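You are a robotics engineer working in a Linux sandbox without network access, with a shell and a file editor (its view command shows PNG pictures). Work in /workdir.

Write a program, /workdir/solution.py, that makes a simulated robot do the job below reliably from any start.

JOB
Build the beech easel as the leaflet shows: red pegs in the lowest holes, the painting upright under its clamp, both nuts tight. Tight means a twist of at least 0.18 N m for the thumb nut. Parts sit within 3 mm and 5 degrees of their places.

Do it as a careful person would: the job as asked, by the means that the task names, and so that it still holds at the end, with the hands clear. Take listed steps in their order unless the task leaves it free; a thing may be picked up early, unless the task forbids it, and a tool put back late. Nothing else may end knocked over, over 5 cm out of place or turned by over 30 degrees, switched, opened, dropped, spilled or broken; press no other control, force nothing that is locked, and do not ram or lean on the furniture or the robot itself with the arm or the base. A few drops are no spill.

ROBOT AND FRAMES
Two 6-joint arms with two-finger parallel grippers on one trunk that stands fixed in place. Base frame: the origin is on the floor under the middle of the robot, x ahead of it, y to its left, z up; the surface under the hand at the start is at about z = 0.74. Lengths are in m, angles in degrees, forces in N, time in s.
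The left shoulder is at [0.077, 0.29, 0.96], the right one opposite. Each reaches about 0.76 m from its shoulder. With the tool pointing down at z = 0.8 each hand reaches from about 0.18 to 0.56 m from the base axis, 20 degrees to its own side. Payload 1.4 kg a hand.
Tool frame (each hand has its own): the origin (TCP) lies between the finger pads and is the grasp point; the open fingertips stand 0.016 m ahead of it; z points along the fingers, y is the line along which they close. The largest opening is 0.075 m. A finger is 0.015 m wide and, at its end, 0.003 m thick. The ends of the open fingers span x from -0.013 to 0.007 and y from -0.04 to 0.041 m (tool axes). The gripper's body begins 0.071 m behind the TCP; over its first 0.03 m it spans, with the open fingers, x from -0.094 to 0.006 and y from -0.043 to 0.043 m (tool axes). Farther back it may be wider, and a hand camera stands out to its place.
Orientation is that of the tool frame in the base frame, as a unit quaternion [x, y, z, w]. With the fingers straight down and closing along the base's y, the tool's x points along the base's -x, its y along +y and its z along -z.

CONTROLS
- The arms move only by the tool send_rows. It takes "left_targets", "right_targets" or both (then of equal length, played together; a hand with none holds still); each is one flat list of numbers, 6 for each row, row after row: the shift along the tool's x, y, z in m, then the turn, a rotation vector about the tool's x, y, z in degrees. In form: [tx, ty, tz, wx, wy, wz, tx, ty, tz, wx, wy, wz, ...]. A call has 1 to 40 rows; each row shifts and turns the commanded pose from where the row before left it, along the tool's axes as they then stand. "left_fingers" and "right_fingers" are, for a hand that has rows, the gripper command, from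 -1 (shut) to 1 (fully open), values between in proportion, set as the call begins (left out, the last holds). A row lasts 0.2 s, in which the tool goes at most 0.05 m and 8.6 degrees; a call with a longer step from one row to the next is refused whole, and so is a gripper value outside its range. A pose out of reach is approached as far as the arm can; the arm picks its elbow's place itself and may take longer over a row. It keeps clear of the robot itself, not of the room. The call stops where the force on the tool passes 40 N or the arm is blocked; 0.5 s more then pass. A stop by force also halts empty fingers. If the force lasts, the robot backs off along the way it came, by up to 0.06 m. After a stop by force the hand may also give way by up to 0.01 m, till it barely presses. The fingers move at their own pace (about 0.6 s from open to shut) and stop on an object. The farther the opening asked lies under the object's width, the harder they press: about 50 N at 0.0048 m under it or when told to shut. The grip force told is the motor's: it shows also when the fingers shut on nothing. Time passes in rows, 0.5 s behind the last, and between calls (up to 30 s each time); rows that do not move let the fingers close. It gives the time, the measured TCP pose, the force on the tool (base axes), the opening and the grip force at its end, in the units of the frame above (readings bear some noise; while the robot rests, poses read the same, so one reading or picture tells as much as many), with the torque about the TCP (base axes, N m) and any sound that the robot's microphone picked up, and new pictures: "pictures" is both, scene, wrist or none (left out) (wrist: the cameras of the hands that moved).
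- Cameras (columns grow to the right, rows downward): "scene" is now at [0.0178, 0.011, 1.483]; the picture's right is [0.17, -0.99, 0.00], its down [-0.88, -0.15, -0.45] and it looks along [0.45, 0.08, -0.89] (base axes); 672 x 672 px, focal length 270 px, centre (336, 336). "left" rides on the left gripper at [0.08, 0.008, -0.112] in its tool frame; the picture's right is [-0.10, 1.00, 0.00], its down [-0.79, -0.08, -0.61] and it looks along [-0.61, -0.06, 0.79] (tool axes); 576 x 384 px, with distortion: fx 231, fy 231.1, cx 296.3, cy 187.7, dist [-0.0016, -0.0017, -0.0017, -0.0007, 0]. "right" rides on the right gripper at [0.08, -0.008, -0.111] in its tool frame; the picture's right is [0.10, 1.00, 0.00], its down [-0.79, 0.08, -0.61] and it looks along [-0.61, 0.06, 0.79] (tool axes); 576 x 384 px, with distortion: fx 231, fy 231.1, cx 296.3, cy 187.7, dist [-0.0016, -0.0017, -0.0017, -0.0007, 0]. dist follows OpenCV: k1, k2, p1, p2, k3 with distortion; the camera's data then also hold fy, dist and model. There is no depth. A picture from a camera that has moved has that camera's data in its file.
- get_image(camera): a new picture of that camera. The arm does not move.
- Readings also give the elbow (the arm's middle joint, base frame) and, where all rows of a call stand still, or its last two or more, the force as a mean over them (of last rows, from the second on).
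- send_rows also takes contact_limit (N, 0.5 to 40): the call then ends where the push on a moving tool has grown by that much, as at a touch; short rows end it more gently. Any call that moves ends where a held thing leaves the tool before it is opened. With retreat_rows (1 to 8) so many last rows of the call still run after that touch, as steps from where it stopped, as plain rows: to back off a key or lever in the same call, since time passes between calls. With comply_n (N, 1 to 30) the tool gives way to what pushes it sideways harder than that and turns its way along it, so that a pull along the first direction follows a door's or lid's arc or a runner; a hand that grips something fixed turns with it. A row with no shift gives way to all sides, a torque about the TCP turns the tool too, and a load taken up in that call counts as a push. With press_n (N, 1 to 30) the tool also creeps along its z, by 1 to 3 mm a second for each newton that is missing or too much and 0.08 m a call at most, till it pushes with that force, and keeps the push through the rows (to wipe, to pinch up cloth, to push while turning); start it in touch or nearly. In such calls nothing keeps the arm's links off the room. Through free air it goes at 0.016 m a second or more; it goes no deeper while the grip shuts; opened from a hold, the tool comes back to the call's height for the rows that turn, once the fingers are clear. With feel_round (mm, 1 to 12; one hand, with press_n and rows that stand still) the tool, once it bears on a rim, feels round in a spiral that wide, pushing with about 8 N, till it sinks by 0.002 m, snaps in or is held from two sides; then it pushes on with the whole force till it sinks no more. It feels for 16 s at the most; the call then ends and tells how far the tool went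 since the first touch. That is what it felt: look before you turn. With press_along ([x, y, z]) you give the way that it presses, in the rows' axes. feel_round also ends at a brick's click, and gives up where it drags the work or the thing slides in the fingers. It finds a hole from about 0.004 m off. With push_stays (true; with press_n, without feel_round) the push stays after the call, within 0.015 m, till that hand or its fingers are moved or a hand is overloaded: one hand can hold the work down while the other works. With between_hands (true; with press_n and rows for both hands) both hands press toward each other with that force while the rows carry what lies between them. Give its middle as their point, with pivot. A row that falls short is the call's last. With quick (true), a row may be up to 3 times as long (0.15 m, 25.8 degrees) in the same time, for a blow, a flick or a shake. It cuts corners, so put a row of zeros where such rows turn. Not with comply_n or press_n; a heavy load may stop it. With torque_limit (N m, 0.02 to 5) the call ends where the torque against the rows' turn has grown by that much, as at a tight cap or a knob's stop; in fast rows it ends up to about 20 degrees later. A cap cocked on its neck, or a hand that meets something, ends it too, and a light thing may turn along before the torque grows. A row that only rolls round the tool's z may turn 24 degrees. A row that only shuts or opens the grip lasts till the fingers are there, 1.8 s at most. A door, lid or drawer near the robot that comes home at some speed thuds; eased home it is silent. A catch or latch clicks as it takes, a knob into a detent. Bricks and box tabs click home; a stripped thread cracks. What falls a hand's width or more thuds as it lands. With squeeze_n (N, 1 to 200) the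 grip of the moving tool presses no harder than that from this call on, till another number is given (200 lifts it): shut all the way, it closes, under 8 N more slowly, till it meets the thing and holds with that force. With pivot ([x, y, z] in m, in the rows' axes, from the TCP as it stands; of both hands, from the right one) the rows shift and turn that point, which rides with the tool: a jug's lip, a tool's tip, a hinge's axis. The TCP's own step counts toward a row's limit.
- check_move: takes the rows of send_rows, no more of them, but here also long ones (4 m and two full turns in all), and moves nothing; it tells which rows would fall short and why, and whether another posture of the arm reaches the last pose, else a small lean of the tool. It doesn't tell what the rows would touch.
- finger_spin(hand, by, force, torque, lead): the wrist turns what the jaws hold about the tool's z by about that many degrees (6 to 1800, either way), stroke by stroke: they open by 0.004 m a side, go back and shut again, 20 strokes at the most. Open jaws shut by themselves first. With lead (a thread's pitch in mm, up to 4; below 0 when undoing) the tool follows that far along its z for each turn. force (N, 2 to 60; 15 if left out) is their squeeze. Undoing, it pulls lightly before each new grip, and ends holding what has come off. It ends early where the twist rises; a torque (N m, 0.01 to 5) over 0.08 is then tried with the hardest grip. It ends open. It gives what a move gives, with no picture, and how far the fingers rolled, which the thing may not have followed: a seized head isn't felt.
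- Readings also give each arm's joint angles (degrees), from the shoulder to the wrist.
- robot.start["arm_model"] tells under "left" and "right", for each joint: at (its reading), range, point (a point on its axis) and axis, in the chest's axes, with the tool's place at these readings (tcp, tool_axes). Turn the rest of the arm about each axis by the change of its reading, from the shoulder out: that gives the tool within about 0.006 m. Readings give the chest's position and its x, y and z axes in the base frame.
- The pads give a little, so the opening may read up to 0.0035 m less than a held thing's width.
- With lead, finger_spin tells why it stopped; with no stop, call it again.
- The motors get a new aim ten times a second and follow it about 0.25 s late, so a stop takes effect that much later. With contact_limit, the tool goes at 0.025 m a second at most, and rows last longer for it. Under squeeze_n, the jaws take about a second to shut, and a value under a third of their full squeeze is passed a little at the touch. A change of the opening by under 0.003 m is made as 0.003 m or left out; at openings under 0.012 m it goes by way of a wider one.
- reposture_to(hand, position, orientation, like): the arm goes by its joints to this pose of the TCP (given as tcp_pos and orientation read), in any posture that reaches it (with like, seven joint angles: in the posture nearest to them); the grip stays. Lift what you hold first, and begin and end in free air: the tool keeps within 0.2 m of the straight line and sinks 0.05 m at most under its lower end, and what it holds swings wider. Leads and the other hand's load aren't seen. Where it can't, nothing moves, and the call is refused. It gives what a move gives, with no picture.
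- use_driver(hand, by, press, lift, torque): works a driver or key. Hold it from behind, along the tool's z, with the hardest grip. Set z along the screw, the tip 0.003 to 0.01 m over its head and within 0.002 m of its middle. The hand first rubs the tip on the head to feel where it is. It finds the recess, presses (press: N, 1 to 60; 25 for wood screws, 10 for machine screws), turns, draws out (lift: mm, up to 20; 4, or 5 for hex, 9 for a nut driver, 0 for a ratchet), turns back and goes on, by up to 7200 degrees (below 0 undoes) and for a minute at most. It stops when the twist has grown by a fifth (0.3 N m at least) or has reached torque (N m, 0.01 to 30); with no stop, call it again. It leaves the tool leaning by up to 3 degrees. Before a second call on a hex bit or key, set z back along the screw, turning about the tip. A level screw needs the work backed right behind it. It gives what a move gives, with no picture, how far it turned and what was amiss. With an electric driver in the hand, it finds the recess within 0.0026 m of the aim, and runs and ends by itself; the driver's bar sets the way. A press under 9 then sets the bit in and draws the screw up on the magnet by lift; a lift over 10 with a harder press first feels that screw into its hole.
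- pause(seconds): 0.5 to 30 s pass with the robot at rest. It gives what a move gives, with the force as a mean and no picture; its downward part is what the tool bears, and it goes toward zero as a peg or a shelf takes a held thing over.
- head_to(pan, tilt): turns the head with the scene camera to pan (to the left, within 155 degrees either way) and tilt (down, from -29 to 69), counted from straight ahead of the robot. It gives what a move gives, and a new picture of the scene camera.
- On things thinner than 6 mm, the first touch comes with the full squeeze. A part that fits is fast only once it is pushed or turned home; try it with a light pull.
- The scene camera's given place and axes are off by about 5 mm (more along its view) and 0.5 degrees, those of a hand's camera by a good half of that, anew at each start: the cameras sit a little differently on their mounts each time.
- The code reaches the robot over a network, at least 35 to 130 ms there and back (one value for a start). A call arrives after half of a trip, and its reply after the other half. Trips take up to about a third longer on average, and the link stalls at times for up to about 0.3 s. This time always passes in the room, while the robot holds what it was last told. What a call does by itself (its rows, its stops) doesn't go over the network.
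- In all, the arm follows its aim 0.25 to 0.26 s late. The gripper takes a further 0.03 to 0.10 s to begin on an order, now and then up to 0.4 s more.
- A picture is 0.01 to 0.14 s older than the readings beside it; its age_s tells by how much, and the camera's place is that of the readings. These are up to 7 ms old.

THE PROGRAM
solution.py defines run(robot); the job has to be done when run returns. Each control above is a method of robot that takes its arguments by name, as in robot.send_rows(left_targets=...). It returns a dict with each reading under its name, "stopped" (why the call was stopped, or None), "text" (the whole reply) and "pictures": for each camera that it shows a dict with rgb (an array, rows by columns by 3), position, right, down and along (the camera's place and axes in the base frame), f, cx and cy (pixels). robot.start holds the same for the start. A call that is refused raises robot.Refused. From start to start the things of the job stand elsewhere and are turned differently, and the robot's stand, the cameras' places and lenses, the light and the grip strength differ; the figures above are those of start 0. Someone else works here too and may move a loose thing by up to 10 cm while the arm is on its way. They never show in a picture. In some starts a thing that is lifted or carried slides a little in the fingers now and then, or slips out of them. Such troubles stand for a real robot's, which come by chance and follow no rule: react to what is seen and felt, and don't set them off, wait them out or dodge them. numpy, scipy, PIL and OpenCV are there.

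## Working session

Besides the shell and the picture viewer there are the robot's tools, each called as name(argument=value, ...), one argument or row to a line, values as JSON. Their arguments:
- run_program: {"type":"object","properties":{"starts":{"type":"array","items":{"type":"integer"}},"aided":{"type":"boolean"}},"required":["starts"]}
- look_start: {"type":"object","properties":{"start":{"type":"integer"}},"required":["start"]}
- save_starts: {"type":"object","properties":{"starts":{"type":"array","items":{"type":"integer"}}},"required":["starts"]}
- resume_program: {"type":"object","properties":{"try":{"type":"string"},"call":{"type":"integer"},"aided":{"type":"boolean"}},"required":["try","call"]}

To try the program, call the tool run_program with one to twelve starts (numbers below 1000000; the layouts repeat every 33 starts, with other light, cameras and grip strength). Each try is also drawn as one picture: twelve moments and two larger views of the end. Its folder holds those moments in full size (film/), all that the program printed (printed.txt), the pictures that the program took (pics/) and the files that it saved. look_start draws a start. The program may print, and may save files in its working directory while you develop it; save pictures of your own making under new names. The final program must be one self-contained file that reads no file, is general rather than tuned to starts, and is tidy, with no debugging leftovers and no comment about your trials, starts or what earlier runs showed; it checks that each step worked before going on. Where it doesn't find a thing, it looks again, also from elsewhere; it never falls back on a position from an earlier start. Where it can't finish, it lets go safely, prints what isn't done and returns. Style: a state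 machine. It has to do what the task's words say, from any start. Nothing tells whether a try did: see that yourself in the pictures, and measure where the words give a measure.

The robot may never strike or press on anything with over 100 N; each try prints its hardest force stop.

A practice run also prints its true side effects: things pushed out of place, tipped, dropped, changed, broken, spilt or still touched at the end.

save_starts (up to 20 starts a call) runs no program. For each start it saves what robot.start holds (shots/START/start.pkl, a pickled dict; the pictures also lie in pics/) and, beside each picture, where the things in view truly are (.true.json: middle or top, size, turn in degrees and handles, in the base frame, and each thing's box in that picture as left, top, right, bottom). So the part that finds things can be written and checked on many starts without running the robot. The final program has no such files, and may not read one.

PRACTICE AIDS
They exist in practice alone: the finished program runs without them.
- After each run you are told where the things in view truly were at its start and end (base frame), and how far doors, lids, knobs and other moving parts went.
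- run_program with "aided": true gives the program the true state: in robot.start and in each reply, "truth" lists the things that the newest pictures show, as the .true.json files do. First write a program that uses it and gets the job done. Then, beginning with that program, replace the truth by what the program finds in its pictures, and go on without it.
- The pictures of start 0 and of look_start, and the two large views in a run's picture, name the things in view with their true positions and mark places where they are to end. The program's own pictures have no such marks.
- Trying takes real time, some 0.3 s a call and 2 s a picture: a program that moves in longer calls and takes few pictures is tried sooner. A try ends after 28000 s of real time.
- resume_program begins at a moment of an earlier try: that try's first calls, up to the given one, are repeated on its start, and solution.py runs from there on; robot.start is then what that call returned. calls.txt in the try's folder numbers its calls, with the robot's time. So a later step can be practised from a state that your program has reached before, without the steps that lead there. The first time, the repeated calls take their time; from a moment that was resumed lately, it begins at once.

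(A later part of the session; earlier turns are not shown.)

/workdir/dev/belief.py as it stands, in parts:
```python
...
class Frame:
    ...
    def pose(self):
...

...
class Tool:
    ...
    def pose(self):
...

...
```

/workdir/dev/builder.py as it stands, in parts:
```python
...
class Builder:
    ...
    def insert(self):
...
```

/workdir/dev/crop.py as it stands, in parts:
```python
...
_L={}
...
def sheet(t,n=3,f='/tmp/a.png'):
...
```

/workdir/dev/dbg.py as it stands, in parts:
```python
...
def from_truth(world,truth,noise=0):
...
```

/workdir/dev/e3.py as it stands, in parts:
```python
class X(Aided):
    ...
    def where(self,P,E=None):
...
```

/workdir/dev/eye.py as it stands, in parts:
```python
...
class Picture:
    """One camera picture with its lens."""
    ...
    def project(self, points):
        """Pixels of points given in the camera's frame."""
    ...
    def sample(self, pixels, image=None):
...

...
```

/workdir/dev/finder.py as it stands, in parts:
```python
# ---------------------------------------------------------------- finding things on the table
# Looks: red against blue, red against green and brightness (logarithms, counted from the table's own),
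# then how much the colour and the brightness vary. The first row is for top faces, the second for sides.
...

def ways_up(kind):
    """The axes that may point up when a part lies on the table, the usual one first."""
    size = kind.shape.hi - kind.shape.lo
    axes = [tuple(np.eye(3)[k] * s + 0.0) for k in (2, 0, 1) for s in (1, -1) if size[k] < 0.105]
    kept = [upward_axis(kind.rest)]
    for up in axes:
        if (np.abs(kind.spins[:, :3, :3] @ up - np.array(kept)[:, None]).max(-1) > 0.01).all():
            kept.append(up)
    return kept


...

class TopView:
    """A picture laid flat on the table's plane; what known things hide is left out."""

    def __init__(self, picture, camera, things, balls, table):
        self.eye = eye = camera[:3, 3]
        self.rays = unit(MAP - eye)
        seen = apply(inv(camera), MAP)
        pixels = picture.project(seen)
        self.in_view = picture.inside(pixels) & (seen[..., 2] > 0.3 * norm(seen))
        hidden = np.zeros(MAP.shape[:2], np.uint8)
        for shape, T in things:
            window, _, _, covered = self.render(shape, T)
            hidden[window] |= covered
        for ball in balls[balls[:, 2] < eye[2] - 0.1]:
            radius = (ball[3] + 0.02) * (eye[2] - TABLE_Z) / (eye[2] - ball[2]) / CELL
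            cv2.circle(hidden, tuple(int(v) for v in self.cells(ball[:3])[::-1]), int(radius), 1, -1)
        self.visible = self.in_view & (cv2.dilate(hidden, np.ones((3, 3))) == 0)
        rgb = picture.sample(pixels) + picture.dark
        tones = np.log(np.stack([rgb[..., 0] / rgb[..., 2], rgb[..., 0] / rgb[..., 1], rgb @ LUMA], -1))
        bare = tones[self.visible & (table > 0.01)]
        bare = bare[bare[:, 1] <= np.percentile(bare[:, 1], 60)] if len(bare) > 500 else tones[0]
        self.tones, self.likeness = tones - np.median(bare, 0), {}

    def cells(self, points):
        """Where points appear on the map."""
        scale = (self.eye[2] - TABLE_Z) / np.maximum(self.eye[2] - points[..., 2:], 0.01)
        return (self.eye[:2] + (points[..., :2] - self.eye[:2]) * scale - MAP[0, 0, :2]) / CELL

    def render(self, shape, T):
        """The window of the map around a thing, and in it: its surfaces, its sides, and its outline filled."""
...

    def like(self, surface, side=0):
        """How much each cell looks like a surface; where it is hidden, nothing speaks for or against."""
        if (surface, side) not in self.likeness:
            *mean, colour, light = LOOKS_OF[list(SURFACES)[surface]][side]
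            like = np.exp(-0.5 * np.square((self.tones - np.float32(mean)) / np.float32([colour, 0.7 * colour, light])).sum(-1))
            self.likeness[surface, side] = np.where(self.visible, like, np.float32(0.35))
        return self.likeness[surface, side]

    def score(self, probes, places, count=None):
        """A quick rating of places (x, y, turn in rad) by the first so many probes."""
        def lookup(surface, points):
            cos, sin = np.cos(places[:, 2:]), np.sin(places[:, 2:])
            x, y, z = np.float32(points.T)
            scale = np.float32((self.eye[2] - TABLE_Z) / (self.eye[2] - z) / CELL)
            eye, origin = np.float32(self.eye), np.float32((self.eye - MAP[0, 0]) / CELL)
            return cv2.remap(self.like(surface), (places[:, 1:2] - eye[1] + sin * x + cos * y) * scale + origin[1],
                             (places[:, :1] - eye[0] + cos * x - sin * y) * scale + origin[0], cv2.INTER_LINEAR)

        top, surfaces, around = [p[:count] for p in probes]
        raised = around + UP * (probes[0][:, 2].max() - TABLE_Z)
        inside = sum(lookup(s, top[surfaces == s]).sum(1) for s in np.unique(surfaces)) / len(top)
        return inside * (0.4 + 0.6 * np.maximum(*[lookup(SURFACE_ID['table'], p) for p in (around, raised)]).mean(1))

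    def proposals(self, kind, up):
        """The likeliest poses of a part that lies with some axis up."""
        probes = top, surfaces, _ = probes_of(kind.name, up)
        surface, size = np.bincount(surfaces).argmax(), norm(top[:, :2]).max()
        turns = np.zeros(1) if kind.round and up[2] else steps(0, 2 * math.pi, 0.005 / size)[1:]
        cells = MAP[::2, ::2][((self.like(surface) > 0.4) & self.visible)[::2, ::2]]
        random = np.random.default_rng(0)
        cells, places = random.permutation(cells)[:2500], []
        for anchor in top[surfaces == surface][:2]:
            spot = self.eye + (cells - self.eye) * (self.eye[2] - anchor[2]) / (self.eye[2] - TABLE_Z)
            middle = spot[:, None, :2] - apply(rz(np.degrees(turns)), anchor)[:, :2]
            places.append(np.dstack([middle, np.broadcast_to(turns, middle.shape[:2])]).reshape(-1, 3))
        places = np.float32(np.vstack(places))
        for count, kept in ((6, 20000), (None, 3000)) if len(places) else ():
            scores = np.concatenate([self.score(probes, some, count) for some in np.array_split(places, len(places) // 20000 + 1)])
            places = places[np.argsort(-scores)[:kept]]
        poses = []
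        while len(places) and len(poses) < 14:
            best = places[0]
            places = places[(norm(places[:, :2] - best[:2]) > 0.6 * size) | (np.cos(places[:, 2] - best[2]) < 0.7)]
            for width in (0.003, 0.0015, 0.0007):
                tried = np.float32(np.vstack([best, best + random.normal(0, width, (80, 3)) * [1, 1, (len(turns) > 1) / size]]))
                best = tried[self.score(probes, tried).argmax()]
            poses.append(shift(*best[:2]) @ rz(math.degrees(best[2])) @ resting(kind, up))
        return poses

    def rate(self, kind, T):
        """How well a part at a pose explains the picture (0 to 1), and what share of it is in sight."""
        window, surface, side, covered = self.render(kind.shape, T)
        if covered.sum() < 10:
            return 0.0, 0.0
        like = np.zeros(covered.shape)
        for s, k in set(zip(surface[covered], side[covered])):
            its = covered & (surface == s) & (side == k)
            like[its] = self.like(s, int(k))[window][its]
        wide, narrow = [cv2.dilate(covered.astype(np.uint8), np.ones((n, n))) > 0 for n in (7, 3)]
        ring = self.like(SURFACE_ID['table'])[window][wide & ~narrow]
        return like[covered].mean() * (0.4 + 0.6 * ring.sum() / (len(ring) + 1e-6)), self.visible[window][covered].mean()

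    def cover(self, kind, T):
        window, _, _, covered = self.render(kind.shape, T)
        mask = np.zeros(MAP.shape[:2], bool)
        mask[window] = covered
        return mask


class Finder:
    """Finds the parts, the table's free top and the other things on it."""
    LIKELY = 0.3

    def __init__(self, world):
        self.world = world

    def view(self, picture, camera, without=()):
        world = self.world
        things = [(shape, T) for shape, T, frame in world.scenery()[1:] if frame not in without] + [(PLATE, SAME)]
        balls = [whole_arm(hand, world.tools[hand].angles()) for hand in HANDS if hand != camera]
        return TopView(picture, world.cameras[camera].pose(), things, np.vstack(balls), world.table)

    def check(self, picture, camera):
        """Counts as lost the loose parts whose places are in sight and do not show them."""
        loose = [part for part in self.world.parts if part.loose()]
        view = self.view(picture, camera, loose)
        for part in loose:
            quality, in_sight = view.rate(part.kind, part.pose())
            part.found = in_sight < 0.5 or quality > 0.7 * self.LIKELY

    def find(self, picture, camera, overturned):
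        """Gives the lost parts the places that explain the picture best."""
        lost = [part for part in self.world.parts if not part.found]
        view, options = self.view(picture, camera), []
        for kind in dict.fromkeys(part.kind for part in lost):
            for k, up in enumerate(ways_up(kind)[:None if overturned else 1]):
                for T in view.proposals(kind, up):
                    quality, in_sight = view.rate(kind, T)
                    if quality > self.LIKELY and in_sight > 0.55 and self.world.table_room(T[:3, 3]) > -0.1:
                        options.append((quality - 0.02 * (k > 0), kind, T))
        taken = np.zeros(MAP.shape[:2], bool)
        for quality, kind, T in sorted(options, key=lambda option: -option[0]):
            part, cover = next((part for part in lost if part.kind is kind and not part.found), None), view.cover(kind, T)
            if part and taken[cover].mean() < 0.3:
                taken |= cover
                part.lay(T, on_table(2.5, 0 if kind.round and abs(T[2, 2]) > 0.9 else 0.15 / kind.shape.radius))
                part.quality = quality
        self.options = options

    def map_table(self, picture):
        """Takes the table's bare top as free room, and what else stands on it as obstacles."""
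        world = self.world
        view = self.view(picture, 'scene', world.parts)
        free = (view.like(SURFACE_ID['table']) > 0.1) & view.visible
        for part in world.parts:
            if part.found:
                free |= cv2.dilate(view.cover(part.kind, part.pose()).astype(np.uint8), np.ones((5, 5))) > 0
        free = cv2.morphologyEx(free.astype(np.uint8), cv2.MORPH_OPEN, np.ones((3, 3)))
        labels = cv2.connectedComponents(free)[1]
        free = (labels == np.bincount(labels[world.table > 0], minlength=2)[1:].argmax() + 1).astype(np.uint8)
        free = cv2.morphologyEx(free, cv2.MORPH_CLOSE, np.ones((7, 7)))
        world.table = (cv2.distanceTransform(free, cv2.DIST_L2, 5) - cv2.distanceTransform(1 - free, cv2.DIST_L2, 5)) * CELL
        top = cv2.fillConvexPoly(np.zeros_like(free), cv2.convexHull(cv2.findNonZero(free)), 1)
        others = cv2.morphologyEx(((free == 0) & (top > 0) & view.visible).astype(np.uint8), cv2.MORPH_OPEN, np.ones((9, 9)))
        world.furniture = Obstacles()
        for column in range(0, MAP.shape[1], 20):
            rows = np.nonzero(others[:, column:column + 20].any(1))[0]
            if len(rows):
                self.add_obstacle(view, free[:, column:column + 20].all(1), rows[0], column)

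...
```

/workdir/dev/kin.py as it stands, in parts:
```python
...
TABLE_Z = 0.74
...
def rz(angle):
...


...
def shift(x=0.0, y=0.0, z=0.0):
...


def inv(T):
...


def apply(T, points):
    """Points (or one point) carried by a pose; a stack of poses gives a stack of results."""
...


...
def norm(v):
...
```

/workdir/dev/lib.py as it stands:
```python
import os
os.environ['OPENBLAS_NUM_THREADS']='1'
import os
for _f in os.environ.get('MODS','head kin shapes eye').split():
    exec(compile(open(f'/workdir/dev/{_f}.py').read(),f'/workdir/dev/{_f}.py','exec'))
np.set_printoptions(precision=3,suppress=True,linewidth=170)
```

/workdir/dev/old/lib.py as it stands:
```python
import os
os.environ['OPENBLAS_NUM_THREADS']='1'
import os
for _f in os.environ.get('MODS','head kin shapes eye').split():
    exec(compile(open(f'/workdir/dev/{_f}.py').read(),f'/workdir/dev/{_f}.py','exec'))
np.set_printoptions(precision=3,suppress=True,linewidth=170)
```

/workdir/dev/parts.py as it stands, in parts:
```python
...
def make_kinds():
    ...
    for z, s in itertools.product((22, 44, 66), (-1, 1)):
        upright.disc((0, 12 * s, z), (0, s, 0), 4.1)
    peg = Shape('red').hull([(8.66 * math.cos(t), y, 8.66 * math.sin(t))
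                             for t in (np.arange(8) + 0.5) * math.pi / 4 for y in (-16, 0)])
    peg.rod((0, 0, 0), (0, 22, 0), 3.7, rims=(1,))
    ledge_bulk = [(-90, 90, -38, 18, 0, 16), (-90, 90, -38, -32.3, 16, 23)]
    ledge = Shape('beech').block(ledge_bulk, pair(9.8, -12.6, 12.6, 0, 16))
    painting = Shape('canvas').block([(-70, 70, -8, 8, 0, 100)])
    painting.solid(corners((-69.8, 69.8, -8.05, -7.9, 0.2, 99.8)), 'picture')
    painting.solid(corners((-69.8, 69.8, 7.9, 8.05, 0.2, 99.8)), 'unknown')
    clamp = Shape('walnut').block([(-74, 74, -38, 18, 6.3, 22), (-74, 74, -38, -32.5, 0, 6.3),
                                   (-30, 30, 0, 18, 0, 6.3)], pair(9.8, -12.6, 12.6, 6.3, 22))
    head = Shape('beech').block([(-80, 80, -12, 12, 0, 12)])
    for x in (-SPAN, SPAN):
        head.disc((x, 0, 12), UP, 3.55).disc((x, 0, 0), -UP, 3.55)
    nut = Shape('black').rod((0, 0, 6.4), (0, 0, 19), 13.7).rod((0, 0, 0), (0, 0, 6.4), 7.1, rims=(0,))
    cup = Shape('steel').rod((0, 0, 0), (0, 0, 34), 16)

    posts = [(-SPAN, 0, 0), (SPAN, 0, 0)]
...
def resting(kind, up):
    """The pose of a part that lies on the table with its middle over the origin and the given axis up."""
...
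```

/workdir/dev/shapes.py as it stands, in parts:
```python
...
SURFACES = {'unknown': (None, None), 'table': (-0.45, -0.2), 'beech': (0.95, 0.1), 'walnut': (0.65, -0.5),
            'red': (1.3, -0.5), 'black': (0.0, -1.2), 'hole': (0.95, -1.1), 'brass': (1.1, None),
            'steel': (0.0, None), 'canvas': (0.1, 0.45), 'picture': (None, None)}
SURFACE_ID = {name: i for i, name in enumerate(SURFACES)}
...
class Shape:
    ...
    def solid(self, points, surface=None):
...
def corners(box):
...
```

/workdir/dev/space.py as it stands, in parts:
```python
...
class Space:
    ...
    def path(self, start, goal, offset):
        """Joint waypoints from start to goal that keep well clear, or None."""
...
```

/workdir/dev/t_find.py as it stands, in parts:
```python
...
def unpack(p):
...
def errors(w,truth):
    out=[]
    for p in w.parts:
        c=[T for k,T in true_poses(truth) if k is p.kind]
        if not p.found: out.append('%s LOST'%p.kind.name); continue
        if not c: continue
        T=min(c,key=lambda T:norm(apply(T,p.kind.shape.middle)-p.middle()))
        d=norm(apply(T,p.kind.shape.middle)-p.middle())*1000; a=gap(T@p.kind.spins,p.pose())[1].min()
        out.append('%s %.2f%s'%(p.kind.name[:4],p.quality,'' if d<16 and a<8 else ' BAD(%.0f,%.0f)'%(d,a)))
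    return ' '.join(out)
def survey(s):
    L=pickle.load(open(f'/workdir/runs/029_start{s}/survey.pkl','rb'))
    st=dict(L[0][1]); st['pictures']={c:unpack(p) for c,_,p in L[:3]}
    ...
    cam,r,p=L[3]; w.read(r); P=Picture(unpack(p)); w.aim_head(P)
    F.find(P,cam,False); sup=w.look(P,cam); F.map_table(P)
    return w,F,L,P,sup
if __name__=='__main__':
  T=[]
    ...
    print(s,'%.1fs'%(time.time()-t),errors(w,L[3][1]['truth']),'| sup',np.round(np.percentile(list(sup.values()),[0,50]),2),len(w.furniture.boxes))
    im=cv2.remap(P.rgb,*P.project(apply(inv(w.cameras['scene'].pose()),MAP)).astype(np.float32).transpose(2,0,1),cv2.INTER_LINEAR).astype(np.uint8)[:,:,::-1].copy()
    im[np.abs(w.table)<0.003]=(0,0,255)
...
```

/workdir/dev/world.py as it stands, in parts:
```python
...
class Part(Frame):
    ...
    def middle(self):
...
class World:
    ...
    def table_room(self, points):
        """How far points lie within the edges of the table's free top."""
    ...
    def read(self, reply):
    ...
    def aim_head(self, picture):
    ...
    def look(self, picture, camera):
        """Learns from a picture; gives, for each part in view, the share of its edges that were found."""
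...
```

```bash
cd /workdir/dev; python3 - <<'E'
import numpy as np
for n,v in dict(beech=(1.17,.655,.19),bs=(1.14,.645,-.42),walnut=(1,.73,-.3),ws=(.9,.66,-1),red=(1.4,1.2,-.25),rs=(1.35,1.15,-.48),black=(.33,.31,-.78),bks=(.15,.15,-1.3),canvas=(.44,.34,.54),cs=(.44,.32,.28),pic=(.5,.17,-.2),cup=(.3,.29,-.2),cups=(-.03,-.03,-.5),hole=(1.4,.75,-.9),brass=(1.6,.68,-.25)).items():
    f=np.array([1,np.exp(-v[1]),np.exp(-v[0])]); f*=np.exp(v[2])/(f@[.23,.6,.17]); print(n,f.round(2))
s=open('finder.py').read()
a=s.index('# Looks: red'); b=s.index('def ways_up')
s=s[:a]+'''# A surface's looks are its red, green and blue as shares of the table's, on top faces and on sides.

LOOKS_OF = {'table': [(1, 1, 1), (1, 1, 1)], 'unknown': [(1.5, 0.9, 0.65), (1.5, 1.1, 1.0)],
            'beech': [(2.05, 1.05, 0.63), (1.1, 0.58, 0.35)], 'walnut': [(1.3, 0.62, 0.47), (0.6, 0.31, 0.25)],
            'red': [(1.7, 0.52, 0.42), (1.3, 0.42, 0.34)], 'black': [(0.58, 0.42, 0.41), (0.3, 0.26, 0.26)],
            'hole': [(0.6, 0.3, 0.15), (0.6, 0.3, 0.15)], 'brass': [(1.4, 0.7, 0.28), (1.2, 0.6, 0.25)],
            'steel': [(1.05, 0.8, 0.78), (0.6, 0.62, 0.62)], 'canvas': [(2.25, 1.6, 1.45), (1.7, 1.25, 1.1)],
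            'picture': [(1.0, 0.85, 0.6), (1.0, 0.85, 0.6)]}
TO_TINT = np.float32([[0.25, 0.5, 0.25], [1.0, 0, -1.0], [1.2, -2.4, 1.2]]).T
TINTS = (np.float32([LOOKS_OF[name] for name in SURFACES]) - 1) @ TO_TINT


'''+s[b:]
a=s.index('        rgb = picture.sample(pixels) + picture.dark'); b=s.index('    def cells(')
s=s[:a]+'''        rgb = picture.sample(pixels) + picture.dark
        hue = np.log(rgb[..., :1] / rgb[..., 1:]).sum(-1)
        known = self.visible & (table > 0.01)
        usual = np.percentile(hue[known], 35) if known.any() else 0.0
        self.bare = self.visible & (np.abs(hue - usual) < 0.2)
        weighted = cv2.resize(np.dstack([rgb, np.ones_like(hue)]) * self.bare[..., None], None, None, 0.125, 0.125, cv2.INTER_AREA)
        weighted = cv2.resize(cv2.GaussianBlur(weighted, (0, 0), 3) + 0.01 * weighted.mean((0, 1)) + 1e-9, hue.shape[::-1])
        self.tint = cv2.GaussianBlur((rgb * weighted[..., 3:] / weighted[..., :3] - 1) @ TO_TINT, (0, 0), 0.8)
        self.focal, self.likeness = picture.f[0], {}

'''+s[b:]
a=s.index('    def like('); b=s.index('    def score(')
s=s[:a]+'''    def like(self, surface):
        """How much each cell looks like the top of a surface; where it is hidden, nothing speaks for or against."""
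        if surface not in self.likeness:
            width = 0.4 * norm(TINTS[surface, 0]) if TINTS[surface, 0].any() else np.float32([0.5, 0.25, 0.25])
            like = np.exp(-0.5 * np.square((self.tint - TINTS[surface, 0]) / width).sum(-1))
            self.likeness[surface] = np.where(self.visible, like, np.float32(0.35))
        return self.likeness[surface]

'''+s[b:]
a=s.index('    def rate('); b=s.index('    def cover(')
s=s[:a]+'''    def rate(self, kind, T):
        """How much of the picture a part at a pose explains, that as a share of its due, and its share in sight."""
        window, surface, side, covered = self.render(kind.shape, T)
        visible = self.visible[window]
        if (covered & visible).sum() < 10:
            return 0.0, 0.0, 0.0
        blur = math.hypot(0.8, 0.5 * norm(T[:3, 3] - self.eye) / self.focal / CELL)
        wanted = cv2.GaussianBlur(TINTS[surface, side.astype(int)] * covered[..., None], (0, 0), blur)[visible]
        due = np.square(wanted).sum()
        gain = 2 * (wanted * self.tint[window][visible]).sum() - due
        near = (cv2.dilate(covered.astype(np.uint8), np.ones((3, 3))) > 0)[visible]
        return gain, 1 - np.square(self.tint[window][visible] - wanted)[near].sum() / due, visible[covered].mean()

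'''+s[b:]
s=s.replace("quality, in_sight = view.rate(part.kind, part.pose())","_, quality, in_sight = view.rate(part.kind, part.pose())")
s=s.replace("quality, in_sight = view.rate(kind, T)","gain, quality, in_sight = view.rate(kind, T)")
s=s.replace("options.append((quality - 0.02 * (k > 0), kind, T))","options.append((gain * (1 - 0.03 * (k > 0)), quality, kind, T))")
s=s.replace("for quality, kind, T in sorted(","for _, quality, kind, T in sorted(")
s=s.replace("free = (view.like(SURFACE_ID['table']) > 0.1) & view.visible","free = view.bare.copy()")
open('finder.py','w').write(s)
E
sed -i 's/d<16 and a<8/d<25 and a<8/' t_find.py; python3 t_find.py
```

```text
beech [2.03 1.06 0.63]
bs [1.1  0.58 0.35]
walnut [1.27 0.61 0.47]
ws [0.6  0.31 0.25]
red [1.72 0.52 0.42]
rs [1.33 0.42 0.35]
black [0.58 0.42 0.42]
bks [0.31 0.26 0.26]
canvas [2.24 1.59 1.44]
cs [1.71 1.24 1.1 ]
pic [0.98 0.82 0.59]
cup [1.02 0.76 0.75]
cups [0.59 0.61 0.61]
hole [0.73 0.35 0.18]
brass [1.37 0.69 0.28]
1 5.1s sill 0.97 foot 0.96 foot 0.96 dipp 0.80 BAD(312,102) upri 0.90 BAD(26,179) upri 0.84 BAD(267,103) peg 0.96 peg LOST ledg 0.98 pain 0.38 BAD(526,131) clam 0.96 head 0.99 nut 0.96 nut 0.96 cup LOST | sup [0.1  0.52] 49
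2 3.7s sill 0.96 foot 0.95 foot 0.95 dipp 0.95 upri 0.94 upri 0.92 peg 0.93 peg 0.94 ledg 0.98 pain 0.65 BAD(8,180) clam 0.96 head 0.98 nut 0.95 nut 0.97 cup LOST | sup [0.56 0.82] 48
6 3.8s sill 0.95 foot 0.97 foot LOST dipp 0.95 upri 0.93 upri 0.96 peg 0.96 peg 0.96 ledg 0.97 pain 0.77 BAD(9,180) clam 0.96 head 0.98 nut 0.98 nut 0.98 cup 0.63 | sup [0.41 0.71] 43
9 3.6s sill 0.97 foot 0.96 foot 0.97 dipp 0.94 upri 0.97 upri 0.77 BAD(8,179) peg 0.94 peg 0.97 ledg 0.95 pain 0.62 BAD(9,180) clam 0.96 head 0.99 nut 0.97 nut LOST cup 0.77 | sup [0.57 0.75] 39
11 3.5s sill 0.96 foot 0.96 foot 0.97 dipp 0.94 upri 0.96 upri 0.88 BAD(35,180) peg 0.95 peg 0.94 ledg 0.97 pain 0.79 BAD(16,179) clam 0.97 head 0.99 nut 0.97 nut 0.97 cup LOST | sup [0.58 0.82] 35
19 4.0s sill 0.96 foot 0.96 foot 0.98 dipp 0.93 upri 0.93 upri 0.95 peg 0.94 peg 0.90 ledg 0.98 pain 0.31 BAD(262,109) clam 0.95 head 0.98 nut 0.96 nut 0.97 cup LOST | sup [0.07 0.7 ] 49
21 4.3s sill 0.98 foot 0.97 foot 0.97 dipp 0.92 upri 0.96 upri 0.90 BAD(35,179) peg 0.95 peg 0.93 ledg 0.98 pain 0.65 BAD(15,180) clam 0.97 head 0.98 nut 0.96 nut 0.98 cup LOST | sup [0.47 0.69] 40
32 4.7s sill 0.97 foot 0.96 foot 0.97 dipp 0.94 upri 0.97 upri 0.95 peg 0.96 peg 0.95 ledg 0.97 pain 0.46 BAD(202,165) clam 0.96 head 0.98 nut 0.94 nut 0.96 cup LOST | sup [0.14 0.73] 47
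```

```bash
cd /workdir/dev; python3 - <<'E'
s=open('parts.py').read()
s=s.replace("""    painting.solid(corners((-69.8, 69.8, -8.05, -7.9, 0.2, 99.8)), 'picture')
    painting.solid(corners((-69.8, 69.8, 7.9, 8.05, 0.2, 99.8)), 'unknown')
""","""    painting.solid(corners((-69.8, 69.8, -8.05, -7.9, 0.2, 45)), 'meadow')
    painting.solid(corners((-69.8, 69.8, -8.05, -7.9, 45, 99.8)), 'sky')
""")
open('parts.py','w').write(s)
s=open('shapes.py').read()
s=s.replace("'picture': (None, None)}","'meadow': (None, None), 'sky': (None, None)}")
open('shapes.py','w').write(s)
s=open('finder.py').read()
s=s.replace("'picture': [(1.0, 0.85, 0.6), (1.0, 0.85, 0.6)]}","'meadow': [(0.95, 0.8, 0.45), (0.75, 0.63, 0.36)], 'sky': [(1.7, 1.35, 1.35), (1.35, 1.08, 1.08)]}")
s=s.replace("""        self.focal, self.likeness = picture.f[0], {}
""","""        self.focal, self.likeness = picture.f[0], {}
        self.near_table = self.visible & (distance_to(distance_to(self.bare) > 0.1) > 0.1)
""")
s=s.replace("class TopView:",'''def distance_to(mask):
    return cv2.distanceTransform(np.uint8(mask == 0), cv2.DIST_L2, 5) * CELL


class TopView:''')
s=s.replace("(cv2.distanceTransform(free, cv2.DIST_L2, 5) - cv2.distanceTransform(1 - free, cv2.DIST_L2, 5)) * CELL","distance_to(free == 0) - distance_to(free)")
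s=s.replace("""            width = 0.4 * norm(TINTS[surface, 0]) if TINTS[surface, 0].any() else np.float32([0.5, 0.25, 0.25])
""","""            least = [0.3, 0.1, 0.1] if TINTS[surface, 0].any() else [0.5, 0.25, 0.25]
            width = np.maximum(0.4 * norm(TINTS[surface, 0]), np.float32(least))
""")
s=s.replace("& self.visible)[::2, ::2]]","& self.near_table)[::2, ::2]]").replace("[:2500], []","[:4000], []")
s=s.replace("""            poses.append(shift(*best[:2]) @ rz(math.degrees(best[2])) @ resting(kind, up))
""","""            for turn in (0, 180)[:len(turns)]:
                poses.append(self.centred(kind, shift(*best[:2]) @ rz(math.degrees(best[2]) + turn) @ resting(kind, up)))
""").replace("len(poses) < 14","len(poses) < 20").replace("(np.cos(places[:, 2] - best[2]) < 0.7)","(np.abs(np.cos(places[:, 2] - best[2])) < 0.8)")
a=s.index('    def rate('); b=s.index('    def cover(')
s=s[:a]+'''    def paint(self, kind, T):
        """The window around a part, its outline filled, and the tints that it should give there."""
        window, surface, side, covered = self.render(kind.shape, T)
        tints = TINTS[surface, side.astype(int)] * covered[..., None]
        blur = math.hypot(0.8, 0.5 * norm(T[:3, 3] - self.eye) / self.focal / CELL)
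        return window, covered, cv2.GaussianBlur(tints, (0, 0), blur) if covered.any() else tints

    def centred(self, kind, T, reach=14):
        """The pose shifted on the table to where the part explains most."""
        window, covered, wanted = self.paint(kind, T)
        if not covered.any():
            return T
        wide = tuple(slice(w.start + MARGIN - reach, w.stop + MARGIN + reach) for w in window)
        gain = cv2.matchTemplate(self.padded[wide], np.dstack([2 * wanted, -0.7 * np.square(wanted).sum(-1)]), cv2.TM_CCORR)
        gain = cv2.resize(gain, None, None, 5, 5, cv2.INTER_CUBIC)
        move = ((np.array(np.unravel_index(gain.argmax(), gain.shape)) - 2) / 5 - reach) * CELL
        return shift(*move * (self.eye[2] - T[2, 3] - 0.01) / (self.eye[2] - TABLE_Z)) @ T

    def rate(self, kind, T):
        """How much of the picture a part at a pose explains, that as a share of its due, and its share in sight."""
        window, covered, wanted = self.paint(kind, T)
        visible = self.visible[window]
        if (covered & visible).sum() < 10:
            return 0.0, 0.0, 0.0
        near = visible & (cv2.dilate(np.uint8(covered), np.ones((3, 3))) > 0)
        tint, wanted = self.tint[window][near], wanted[near]
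        rest = np.square(tint - wanted).sum()
        return np.square(tint).sum() - rest, 1 - rest / np.square(wanted).sum(), visible[covered].mean()

'''+s[b:]
s=s.replace("""        self.focal, self.likeness""","""        self.padded = np.pad(np.dstack([self.tint, np.ones_like(hue)]) * self.visible[..., None], [(MARGIN, MARGIN)] * 2 + [(0, 0)])
        self.focal, self.likeness""")
s=s.replace("TO_TINT = ","MARGIN = 14\nTO_TINT = ").replace("def centred(self, kind, T, reach=14)","def centred(self, kind, T)").replace("slice(w.start + MARGIN - reach, w.stop + MARGIN + reach)","slice(w.start, w.stop + 2 * MARGIN)").replace("/ 5 - reach)","/ 5 - MARGIN)")
s=s.replace("LIKELY = 0.3","LIKELY = 0.45")
open('finder.py','w').write(s)
s=open('t_find.py').read()
s=s.replace("    im=cv2.remap","    print('    false',sorted([(round(float(q),2),k.name,T[:2,3].round(2).tolist()) for _,q,k,T in F.options if min(norm(apply(T,k.shape.middle)-p.middle())-p.kind.shape.radius for p in w.parts if p.found)>0.01])[::-1][:3])\n    im=cv2.remap")
open('t_find.py','w').write(s)
E
python3 t_find.py
```

```text
1 5.1s sill 0.97 foot 0.96 foot 0.96 dipp 0.79 BAD(305,102) upri 0.73 BAD(285,104) upright LOST peg 0.97 peg LOST ledg 0.98 pain 0.48 BAD(383,114) clam 0.97 head 0.99 nut 0.97 nut 0.97 cup LOST | sup [0.17 0.52] 54
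    false []
2 4.6s sill 0.96 foot 0.96 foot 0.95 dipp 0.97 upri 0.94 upri 0.92 peg 0.96 peg 0.96 ledg 0.98 pain 0.62 clam 0.97 head 0.98 nut 0.97 nut 0.98 cup LOST | sup [0.57 0.82] 48
    false []
6 5.0s sill 0.95 foot 0.94 foot 0.97 dipp 0.94 upri 0.93 upri 0.96 peg 0.97 peg 0.97 ledg 0.98 pain 0.80 clam 0.97 head 0.98 nut 0.98 nut 0.98 cup 0.67 | sup [0.42 0.72] 45
    false []
9 4.8s sill 0.97 foot 0.97 foot 0.84 BAD(117,7) dipp 0.72 BAD(236,99) upri 0.97 upri 0.96 peg 0.97 peg 0.98 ledg 0.97 pain 0.51 BAD(206,143) clam 0.97 head 0.99 nut 0.98 nut LOST cup 0.84 | sup [0.21 0.82] 40
    false [(0.65, 'painting', [0.55, 0.23]), (0.64, 'painting', [0.54, 0.24]), (0.64, 'painting', [0.54, 0.23])]
11 4.0s sill 0.97 foot 0.96 foot 0.98 dipp 0.95 upri 0.93 upri 0.95 peg 0.97 peg 0.97 ledg 0.98 pain 0.49 BAD(280,94) clam 0.98 head 0.99 nut 0.98 nut 0.98 cup 0.89 | sup [0.11 0.84] 44
    false []
19 5.4s sill 0.94 foot 0.97 foot 0.98 dipp 0.96 upri 0.95 upri 0.96 peg 0.97 peg 0.95 ledg 0.99 pain 0.80 BAD(13,180) clam 0.97 head 0.99 nut 0.98 nut 0.98 cup LOST | sup [0.5 0.7] 44
    false []
21 5.4s sill 0.98 foot 0.97 foot 0.97 dipp 0.74 BAD(372,174) upri 0.95 upri 0.94 peg 0.97 peg 0.97 ledg 0.98 pain 0.57 BAD(347,92) clam 0.97 head 0.87 BAD(415,9) nut 0.97 nut 0.98 cup LOST | sup [0.18 0.68] 44
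    false [(0.68, 'painting', [0.6, 0.38]), (0.63, 'painting', [0.6, 0.37]), (0.54, 'painting', [0.7, -0.27])]
32 5.7s sill 0.97 foot 0.96 foot 0.88 BAD(163,91) dipp 0.97 upri 0.71 BAD(267,140) upri 0.97 peg 0.97 peg 0.97 ledg 0.98 pain 0.59 BAD(201,169) clam 0.97 head 0.98 nut 0.97 nut 0.97 cup 0.87 | sup [0.17 0.68] 44
    false [(0.6, 'painting', [0.65, 0.33]), (0.57, 'painting', [0.64, 0.32])]
```

```bash
cd /workdir/dev; sed -i 's/options.append((gain \* (1 - 0.03 \* (k > 0)), quality, kind, T))/options.append((gain * quality ** 4 * (1 - 0.05 * (k > 0)), quality, kind, T))/' finder.py; cat > /tmp/t4.py <<'E'
import sys; sys.path.insert(0,'/workdir/dev')
from t_find import *
T=[]
for s in (1,2,6,9,11,19,21,32):
    L=pickle.load(open(f'/workdir/runs/029_start{s}/survey.pkl','rb'))
    st=dict(L[0][1]); st['pictures']={c:unpack(p) for c,_,p in L[:3]}
    w=World(st); F=Finder(w); cam,r,p=L[3]; w.read(r); P=Picture(unpack(p)); w.aim_head(P); from_truth(w,r['truth']); w.look(P,cam); w.look(P,cam)
    v=F.view(P,cam,w.parts); row=[]
    for p in w.parts:
        if p.kind.name in('painting','cup'):
            win,su,side,cov=v.render(p.kind.shape,p.pose()); out=[]
            for a,b in sorted(set(zip(su[cov],side[cov]))):
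                m=cov&(su==a)&(side==b); out.append('%s%d %s'%(list(SURFACES)[a][:3],b,(v.tint[win][m].mean(0)@np.linalg.inv(TO_TINT)+1).round(2)))
            print(s,*out,'q %.2f flip %.2f'%(v.rate(p.kind,p.pose())[1],v.rate(p.kind,p.pose()@rz(180))[1]))
            c=P.project(apply(inv(w.cameras[cam].pose()),p.middle())).astype(int); n=32 if p.kind.name=='painting' else 12
            row.append(cv2.resize(P.rgb[c[1]-n:c[1]+n,c[0]-n:c[0]+n,::-1].astype(np.uint8),(160,160),interpolation=cv2.INTER_CUBIC))
    T.append(np.vstack(row))
sheet(T,8)
E
python3 /tmp/t4.py
```

```text
1 can0 [2.2  1.6  1.47] can1 [1.53 1.19 1.07] mea1 [0.99 0.84 0.68] sky0 [2.03 1.52 1.44] sky1 [1.67 1.29 1.19] q 0.65 flip 0.66
1 ste0 [1.46 1.14 1.13] ste1 [0.78 0.75 0.76] q -0.21 flip -0.21
2 can0 [2.27 1.64 1.49] can1 [1.73 1.32 1.21] mea1 [1.05 0.89 0.71] sky0 [2.17 1.64 1.55] sky1 [1.77 1.36 1.25] q 0.60 flip 0.69
2 ste0 [1.01 0.79 0.78] ste1 [0.73 0.7  0.7 ] q 0.81 flip 0.81
6 can0 [2.39 1.7  1.54] can1 [1.76 1.28 1.13] mea1 [0.95 0.8  0.66] sky0 [2.17 1.58 1.48] sky1 [1.66 1.26 1.18] q 0.78 flip 0.74
6 ste0 [1.22 0.93 0.92] ste1 [0.69 0.68 0.69] q 0.66 flip 0.66
9 can0 [2.36 1.69 1.55] can1 [1.54 1.18 1.09] mea1 [1.   0.85 0.69] sky0 [2.14 1.57 1.48] sky1 [1.74 1.34 1.26] q 0.62 flip 0.66
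9 ste0 [0.89 0.72 0.71] ste1 [0.63 0.65 0.66] q 0.83 flip 0.83
11 can0 [2.36 1.69 1.54] can1 [1.55 1.16 1.04] mea1 [1.02 0.85 0.71] sky0 [2.15 1.59 1.48] sky1 [1.73 1.32 1.23] q 0.79 flip 0.79
11 ste0 [1.07 0.84 0.83] ste1 [0.65 0.65 0.65] q 0.89 flip 0.89
19 can0 [2.45 1.75 1.6 ] can1 [1.88 1.37 1.23] mea1 [1.06 0.89 0.78] sky0 [2.13 1.55 1.46] sky1 [1.79 1.36 1.28] q 0.74 flip 0.80
19 ste0 [1.23 0.95 0.95] ste1 [0.74 0.71 0.72] q 0.59 flip 0.59
21 can0 [2.24 1.62 1.5 ] can1 [1.56 1.2  1.12] mea1 [1.04 0.88 0.71] sky1 [1.76 1.34 1.26] q 0.60 flip 0.68
21 ste0 [1.36 1.05 1.04] ste1 [0.77 0.74 0.74] q 0.26 flip 0.26
32 can0 [2.36 1.71 1.57] can1 [1.59 1.27 1.19] mea1 [0.97 0.83 0.69] sky0 [2.03 1.57 1.49] sky1 [1.7  1.32 1.24] q 0.54 flip 0.59
32 ste0 [0.94 0.74 0.74] ste1 [0.65 0.65 0.65] q 0.86 flip 0.86
```

View /tmp/a.png

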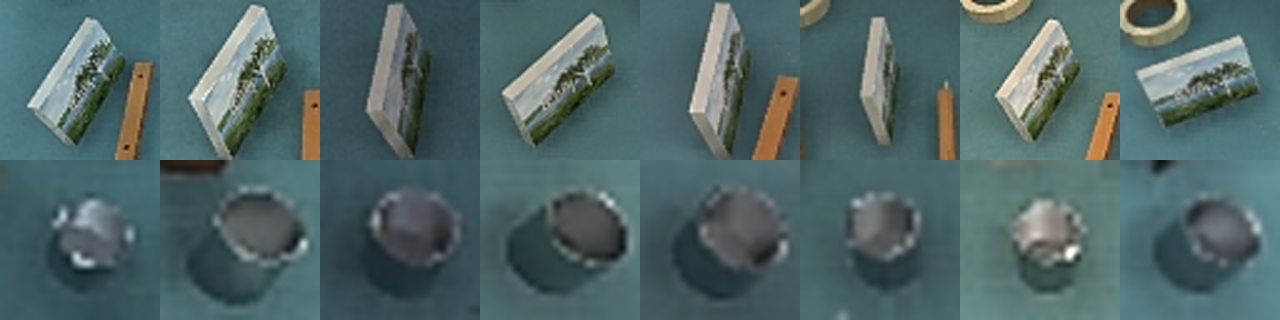

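```bash
cd /workdir/dev; python3 - <<'E'
s=open('parts.py').read()
s=s.replace("""    painting.solid(corners((-69.8, 69.8, -8.05, -7.9, 0.2, 45)), 'meadow')
    painting.solid(corners((-69.8, 69.8, -8.05, -7.9, 45, 99.8)), 'sky')
""","""    for band, low, high in (('meadow', 0.2, 26), ('trees', 26, 68), ('sky', 68, 99.8)):
        painting.solid(corners((-69.8, 69.8, -8.05, -7.9, low, high)), band)
""")
open('parts.py','w').write(s)
s=open('shapes.py').read()
s=s.replace("'meadow': (None, None), 'sky': (None, None)}","'meadow': (None, None), 'trees': (None, None),\n            'sky': (None, None)}")
open('shapes.py','w').write(s)
s=open('finder.py').read()
s=s.replace("'meadow': [(0.95, 0.8, 0.45), (0.75, 0.63, 0.36)], 'sky': [(1.7, 1.35, 1.35), (1.35, 1.08, 1.08)]}","'meadow': [(0.9, 0.8, 0.45), (0.7, 0.62, 0.36)], 'trees': [(1.8, 1.45, 1.35), (1.4, 1.13, 1.05)],\n            'sky': [(2.3, 1.75, 1.7), (1.8, 1.38, 1.33)]}")
s=s.replace("'steel': [(1.05, 0.8, 0.78), (0.6, 0.62, 0.62)], 'canvas': [(2.25, 1.6, 1.45), (1.7, 1.25, 1.1)]","'steel': [(1.15, 0.89, 0.88), (0.68, 0.68, 0.68)], 'canvas': [(2.3, 1.66, 1.52), (1.65, 1.24, 1.12)]")
s=s.replace("""        tint, wanted = self.tint[window][near], wanted[near]
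""","""        weight = [0.35 if kind.shape.surface == 'steel' else 1, 1, 1]
        tint, wanted = self.tint[window][near] * weight, wanted[near] * weight
""")
s=s.replace("self.bare = self.visible & (np.abs(hue - usual) < 0.2)","self.bare = self.visible & (np.abs(hue - usual) < 0.25)")
open('finder.py','w').write(s)
E
python3 /tmp/t4.py | grep -v ste0 | cut -c1-200 | head -4;  python3 t_find.py
```

```text
1 can0 [2.2  1.61 1.47] can1 [1.54 1.19 1.08] mea1 [0.76 0.67 0.45] tre1 [1.35 1.07 0.95] sky0 [2.03 1.53 1.45] sky1 [1.85 1.43 1.37] q 0.90 flip 0.66
2 can0 [2.27 1.64 1.49] can1 [1.74 1.32 1.21] mea1 [0.81 0.71 0.47] tre1 [1.44 1.14 1.  ] sky0 [2.17 1.64 1.55] sky1 [1.95 1.5  1.43] q 0.89 flip 0.68
6 can0 [2.39 1.7  1.55] can1 [1.76 1.29 1.13] mea1 [0.76 0.66 0.49] tre1 [1.31 1.03 0.92] sky0 [2.17 1.59 1.48] sky1 [1.83 1.4  1.33] q 0.92 flip 0.75
9 can0 [2.36 1.69 1.55] can1 [1.54 1.18 1.09] mea1 [0.76 0.68 0.45] tre1 [1.38 1.09 0.98] sky0 [2.14 1.57 1.48] sky1 [1.93 1.49 1.44] q 0.89 flip 0.66
1 5.4s sill 0.97 foot 0.96 foot 0.96 dipp 0.77 BAD(263,77) upri 0.92 upri 0.73 BAD(286,104) peg 0.97 peg LOST ledg 0.98 pain 0.90 clam 0.97 head 0.99 nut 0.97 nut 0.97 cup 0.57 | sup [0.28 0.52] 47
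    false []
2 4.7s sill 0.96 foot 0.96 foot 0.95 dipp 0.97 upri 0.94 upri 0.92 peg 0.96 peg 0.96 ledg 0.98 pain 0.88 clam 0.97 head 0.98 nut 0.97 nut 0.98 cup LOST | sup [0.56 0.82] 48
    false []
6 5.4s sill 0.95 foot 0.97 foot 0.94 dipp 0.94 upri 0.96 upri 0.93 peg 0.96 peg 0.97 ledg 0.98 pain 0.92 clam 0.97 head 0.98 nut 0.98 nut 0.98 cup 0.82 | sup [0.42 0.72] 42
    false []
9 4.6s sill 0.97 foot 0.97 foot 0.97 dipp 0.95 upri 0.97 upri 0.96 peg 0.97 peg 0.98 ledg 0.96 pain 0.89 clam 0.97 head 0.99 nut 0.98 nut LOST cup 0.85 | sup [0.57 0.82] 38
    false [(0.55, 'painting', [0.61, 0.05]), (0.49, 'painting', [0.61, 0.05])]
11 4.4s sill 0.96 foot 0.96 foot 0.98 dipp 0.95 upri 0.95 upri 0.91 peg 0.97 peg 0.97 ledg 0.98 pain 0.93 clam 0.98 head 0.99 nut 0.99 nut 0.98 cup 0.93 | sup [0.43 0.84] 39
    false [(0.53, 'painting', [0.62, 0.01]), (0.48, 'painting', [0.62, 0.0]), (0.47, 'painting', [0.62, 0.01])]
19 5.1s sill 0.94 foot 0.96 foot 0.98 dipp 0.96 upri 0.95 upri 0.96 peg 0.97 peg 0.95 ledg 0.99 pain 0.88 clam 0.97 head 0.99 nut 0.98 nut 0.98 cup 0.80 | sup [0.5 0.7] 45
    false []
21 4.9s sill 0.98 foot 0.97 foot 0.97 dipp 0.95 upri 0.95 upri 0.94 peg 0.97 peg 0.97 ledg 0.98 pain 0.89 clam 0.97 head 0.98 nut 0.97 nut 0.98 cup LOST | sup [0.47 0.72] 37
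    false [(0.59, 'painting', [0.64, 0.02]), (0.56, 'painting', [0.7, -0.28]), (0.56, 'painting', [0.7, -0.28])]
32 5.1s sill 0.97 foot 0.96 foot 0.97 dipp 0.97 upri 0.97 upri 0.96 peg 0.97 peg 0.97 ledg 0.98 pain 0.88 clam 0.97 head 0.98 nut 0.97 nut 0.97 cup LOST | sup [0.46 0.74] 43
    false [(0.52, 'painting', [0.7, 0.14])]
```

```bash
cd /workdir/dev; python3 - <<'E'
s=open('finder.py').read()
s=s.replace("""        self.near_table = self.visible & (distance_to(distance_to(self.bare) > 0.1) > 0.1)
""","""        self.top = hull_of(distance_to(~self.bare) > 0.015) | (table > 0)
        self.near_table = self.visible & (distance_to(distance_to(self.bare) > 0.1) > 0.1)
""")
s=s.replace("class TopView:",'''def hull_of(mask):
    filled = np.zeros(mask.shape, np.uint8)
    return (cv2.fillConvexPoly(filled, cv2.convexHull(cv2.findNonZero(np.uint8(mask))), 1) if mask.any() else filled) > 0


class TopView:''')
s=s.replace("""        cells = MAP[::2, ::2][((self.like(surface) > 0.4) & self.near_table)[::2, ::2]]
""","""        area = self.near_table & (distance_to(self.top) < 0.02 + top[:, 2].max() - TABLE_Z)
        cells = MAP[::2, ::2][((self.like(surface) > 0.3) & area)[::2, ::2]]
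""")
s=s.replace("> 0.6 * size) |","> max(0.6 * size, 0.02)) |")
s=s.replace("""        top = cv2.fillConvexPoly(np.zeros_like(free), cv2.convexHull(cv2.findNonZero(free)), 1)
""","").replace("((free == 0) & (top > 0) & view.visible)","((free == 0) & hull_of(free) & view.visible)")
s=s.replace("    LIKELY = 0.45\n","    LIKELY = {'beech': 0.84, 'walnut': 0.8, 'red': 0.7, 'black': 0.8, 'canvas': 0.7, 'steel': 0.5}\n")
s=s.replace("quality > 0.7 * self.LIKELY","quality > 0.6 * self.LIKELY[part.kind.shape.surface]")
s=s.replace("if quality > self.LIKELY and in_sight > 0.55 and self.world.table_room(T[:3, 3]) > -0.1:","if quality > self.LIKELY[kind.shape.surface] and in_sight > 0.55:")
s=s.replace("world.table)\n\n    def check","world.table)\n\n    def check")
open('finder.py','w').write(s)
s=open('t_find.py').read()
s=s.replace("F.find(P,cam,False); sup","F.find(P,cam,False)\n    if not all(p.found for p in w.parts): F.find(P,cam,False)\n    sup")
s=s.replace("    im=cv2.remap","""    if 'w' in sys.argv:
      for cam,r,p in L[4:]:
        w.read(r); Q=Picture(unpack(p)); sup=w.look(Q,cam); v=F.view(Q,cam,w.parts)
        print('   ',cam,' '.join('%s %.2f/%.2f'%(p.kind.name[:4],q,sup.get(p,-1)) for p in w.parts if p.found for _,q,i in [v.rate(p.kind,p.pose())] if i>0.55 and (q<0.85 or sup.get(p,1)<0.5)),end='')
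        if not all(p.found for p in w.parts):
            t=time.time(); lost=[p for p in w.parts if not p.found]; F.find(Q,cam,True); print(' found',[(p.kind.name,round(p.quality,2)) for p in lost if p.found],'%.1fs'%(time.time()-t),end='')
        print()
      print('   ->',[x for x in errors(w,L[3][1]['truth']).split() if 'BAD' in x or 'LOST' in x])
    im=cv2.remap""").replace("    print('    false'","    if 0: print('    false'")
open('t_find.py','w').write(s)
E
python3 t_find.py w
```

```text
1 6.2s sill 0.97 foot 0.97 foot 0.96 dipper rail LOST upri 0.92 upri 0.95 peg 0.96 peg 0.94 ledg 0.98 pain 0.90 clam 0.97 head 0.99 nut 0.97 nut 0.97 cup 0.60 | sup [0.4  0.55] 42
    left pain 0.81/0.49 found [] 1.2s
    left  found [('dipper rail', np.float64(0.86))] 1.0s
    right cup 0.88/0.37
    right cup 0.56/0.36
   -> []
2 5.2s sill 0.96 foot 0.96 foot 0.95 dipp 0.97 upri 0.94 upri 0.92 peg 0.96 peg 0.96 ledg 0.98 pain 0.88 clam 0.97 head 0.98 nut 0.97 nut 0.98 cup 0.90 | sup [0.42 0.81] 49
    left 
    left 
    right cup 0.79/0.34
    right 
   -> []
6 5.2s sill 0.95 foot 0.97 foot 0.94 dipp 0.94 upri 0.95 upri 0.93 peg 0.97 peg 0.97 ledg 0.98 pain 0.92 clam 0.97 head 0.98 nut 0.98 nut 0.98 cup 0.81 | sup [0.42 0.72] 42
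    left 
    left 
    right cup 0.88/0.30
    right cup 0.89/0.40
   -> []
9 4.7s sill 0.98 foot 0.97 foot 0.97 dipp 0.95 upri 0.97 upri 0.95 peg 0.97 peg 0.97 ledg 0.96 pain 0.89 clam 0.97 head 0.99 nut 0.98 nut 0.97 cup 0.85 | sup [0.57 0.84] 39
    left 
    left pain 0.81/0.56 cup 0.44/-1.00
    right cup 0.85/0.39
    right 
   -> []
11 4.5s sill 0.96 foot 0.96 foot 0.98 dipp 0.95 upri 0.95 upri 0.91 peg 0.97 peg 0.97 ledg 0.98 pain 0.93 clam 0.98 head 0.98 nut 0.98 nut 0.82 BAD(696,7) cup 0.93 | sup [0.43 0.82] 41
    left 
    left 
    right cup 0.66/0.39
    right cup 0.87/0.37
   -> ['BAD(699,7)']
19 5.0s sill 0.94 foot 0.96 foot 0.98 dipp 0.96 upri 0.95 upri 0.95 peg 0.97 peg 0.95 ledg 0.99 pain 0.88 clam 0.96 head 0.99 nut 0.98 nut 0.98 cup 0.81 | sup [0.51 0.7 ] 45
    left cup 0.67/0.36
    left pain 0.85/0.45
    right 
    right 
   -> []
21 5.2s sill 0.98 foot 0.97 foot 0.97 dipp 0.95 upri 0.95 upri 0.93 peg 0.97 peg 0.97 ledg 0.98 pain 0.89 clam 0.97 head 0.98 nut 0.97 nut 0.98 cup LOST | sup [0.47 0.72] 37
    left  found [] 0.4s
    left upri 0.85/0.54 upri 0.81/0.69 peg 0.17/0.14 peg 0.15/0.11 found [('cup', np.float64(0.77))] 0.5s
    right cup -0.52/-1.00
    right 
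   -> ['BAD(18,180)']
32 5.2s sill 0.97 foot 0.97 foot 0.97 dipp 0.97 upri 0.97 upri 0.96 peg 0.97 peg 0.97 ledg 0.98 pain 0.88 clam 0.97 head 0.98 nut 0.97 nut 0.97 cup 0.88 | sup [0.46 0.74] 42
    left 
    left cup 0.33/-1.00
    right cup 0.79/0.40
    right 
   -> []
```

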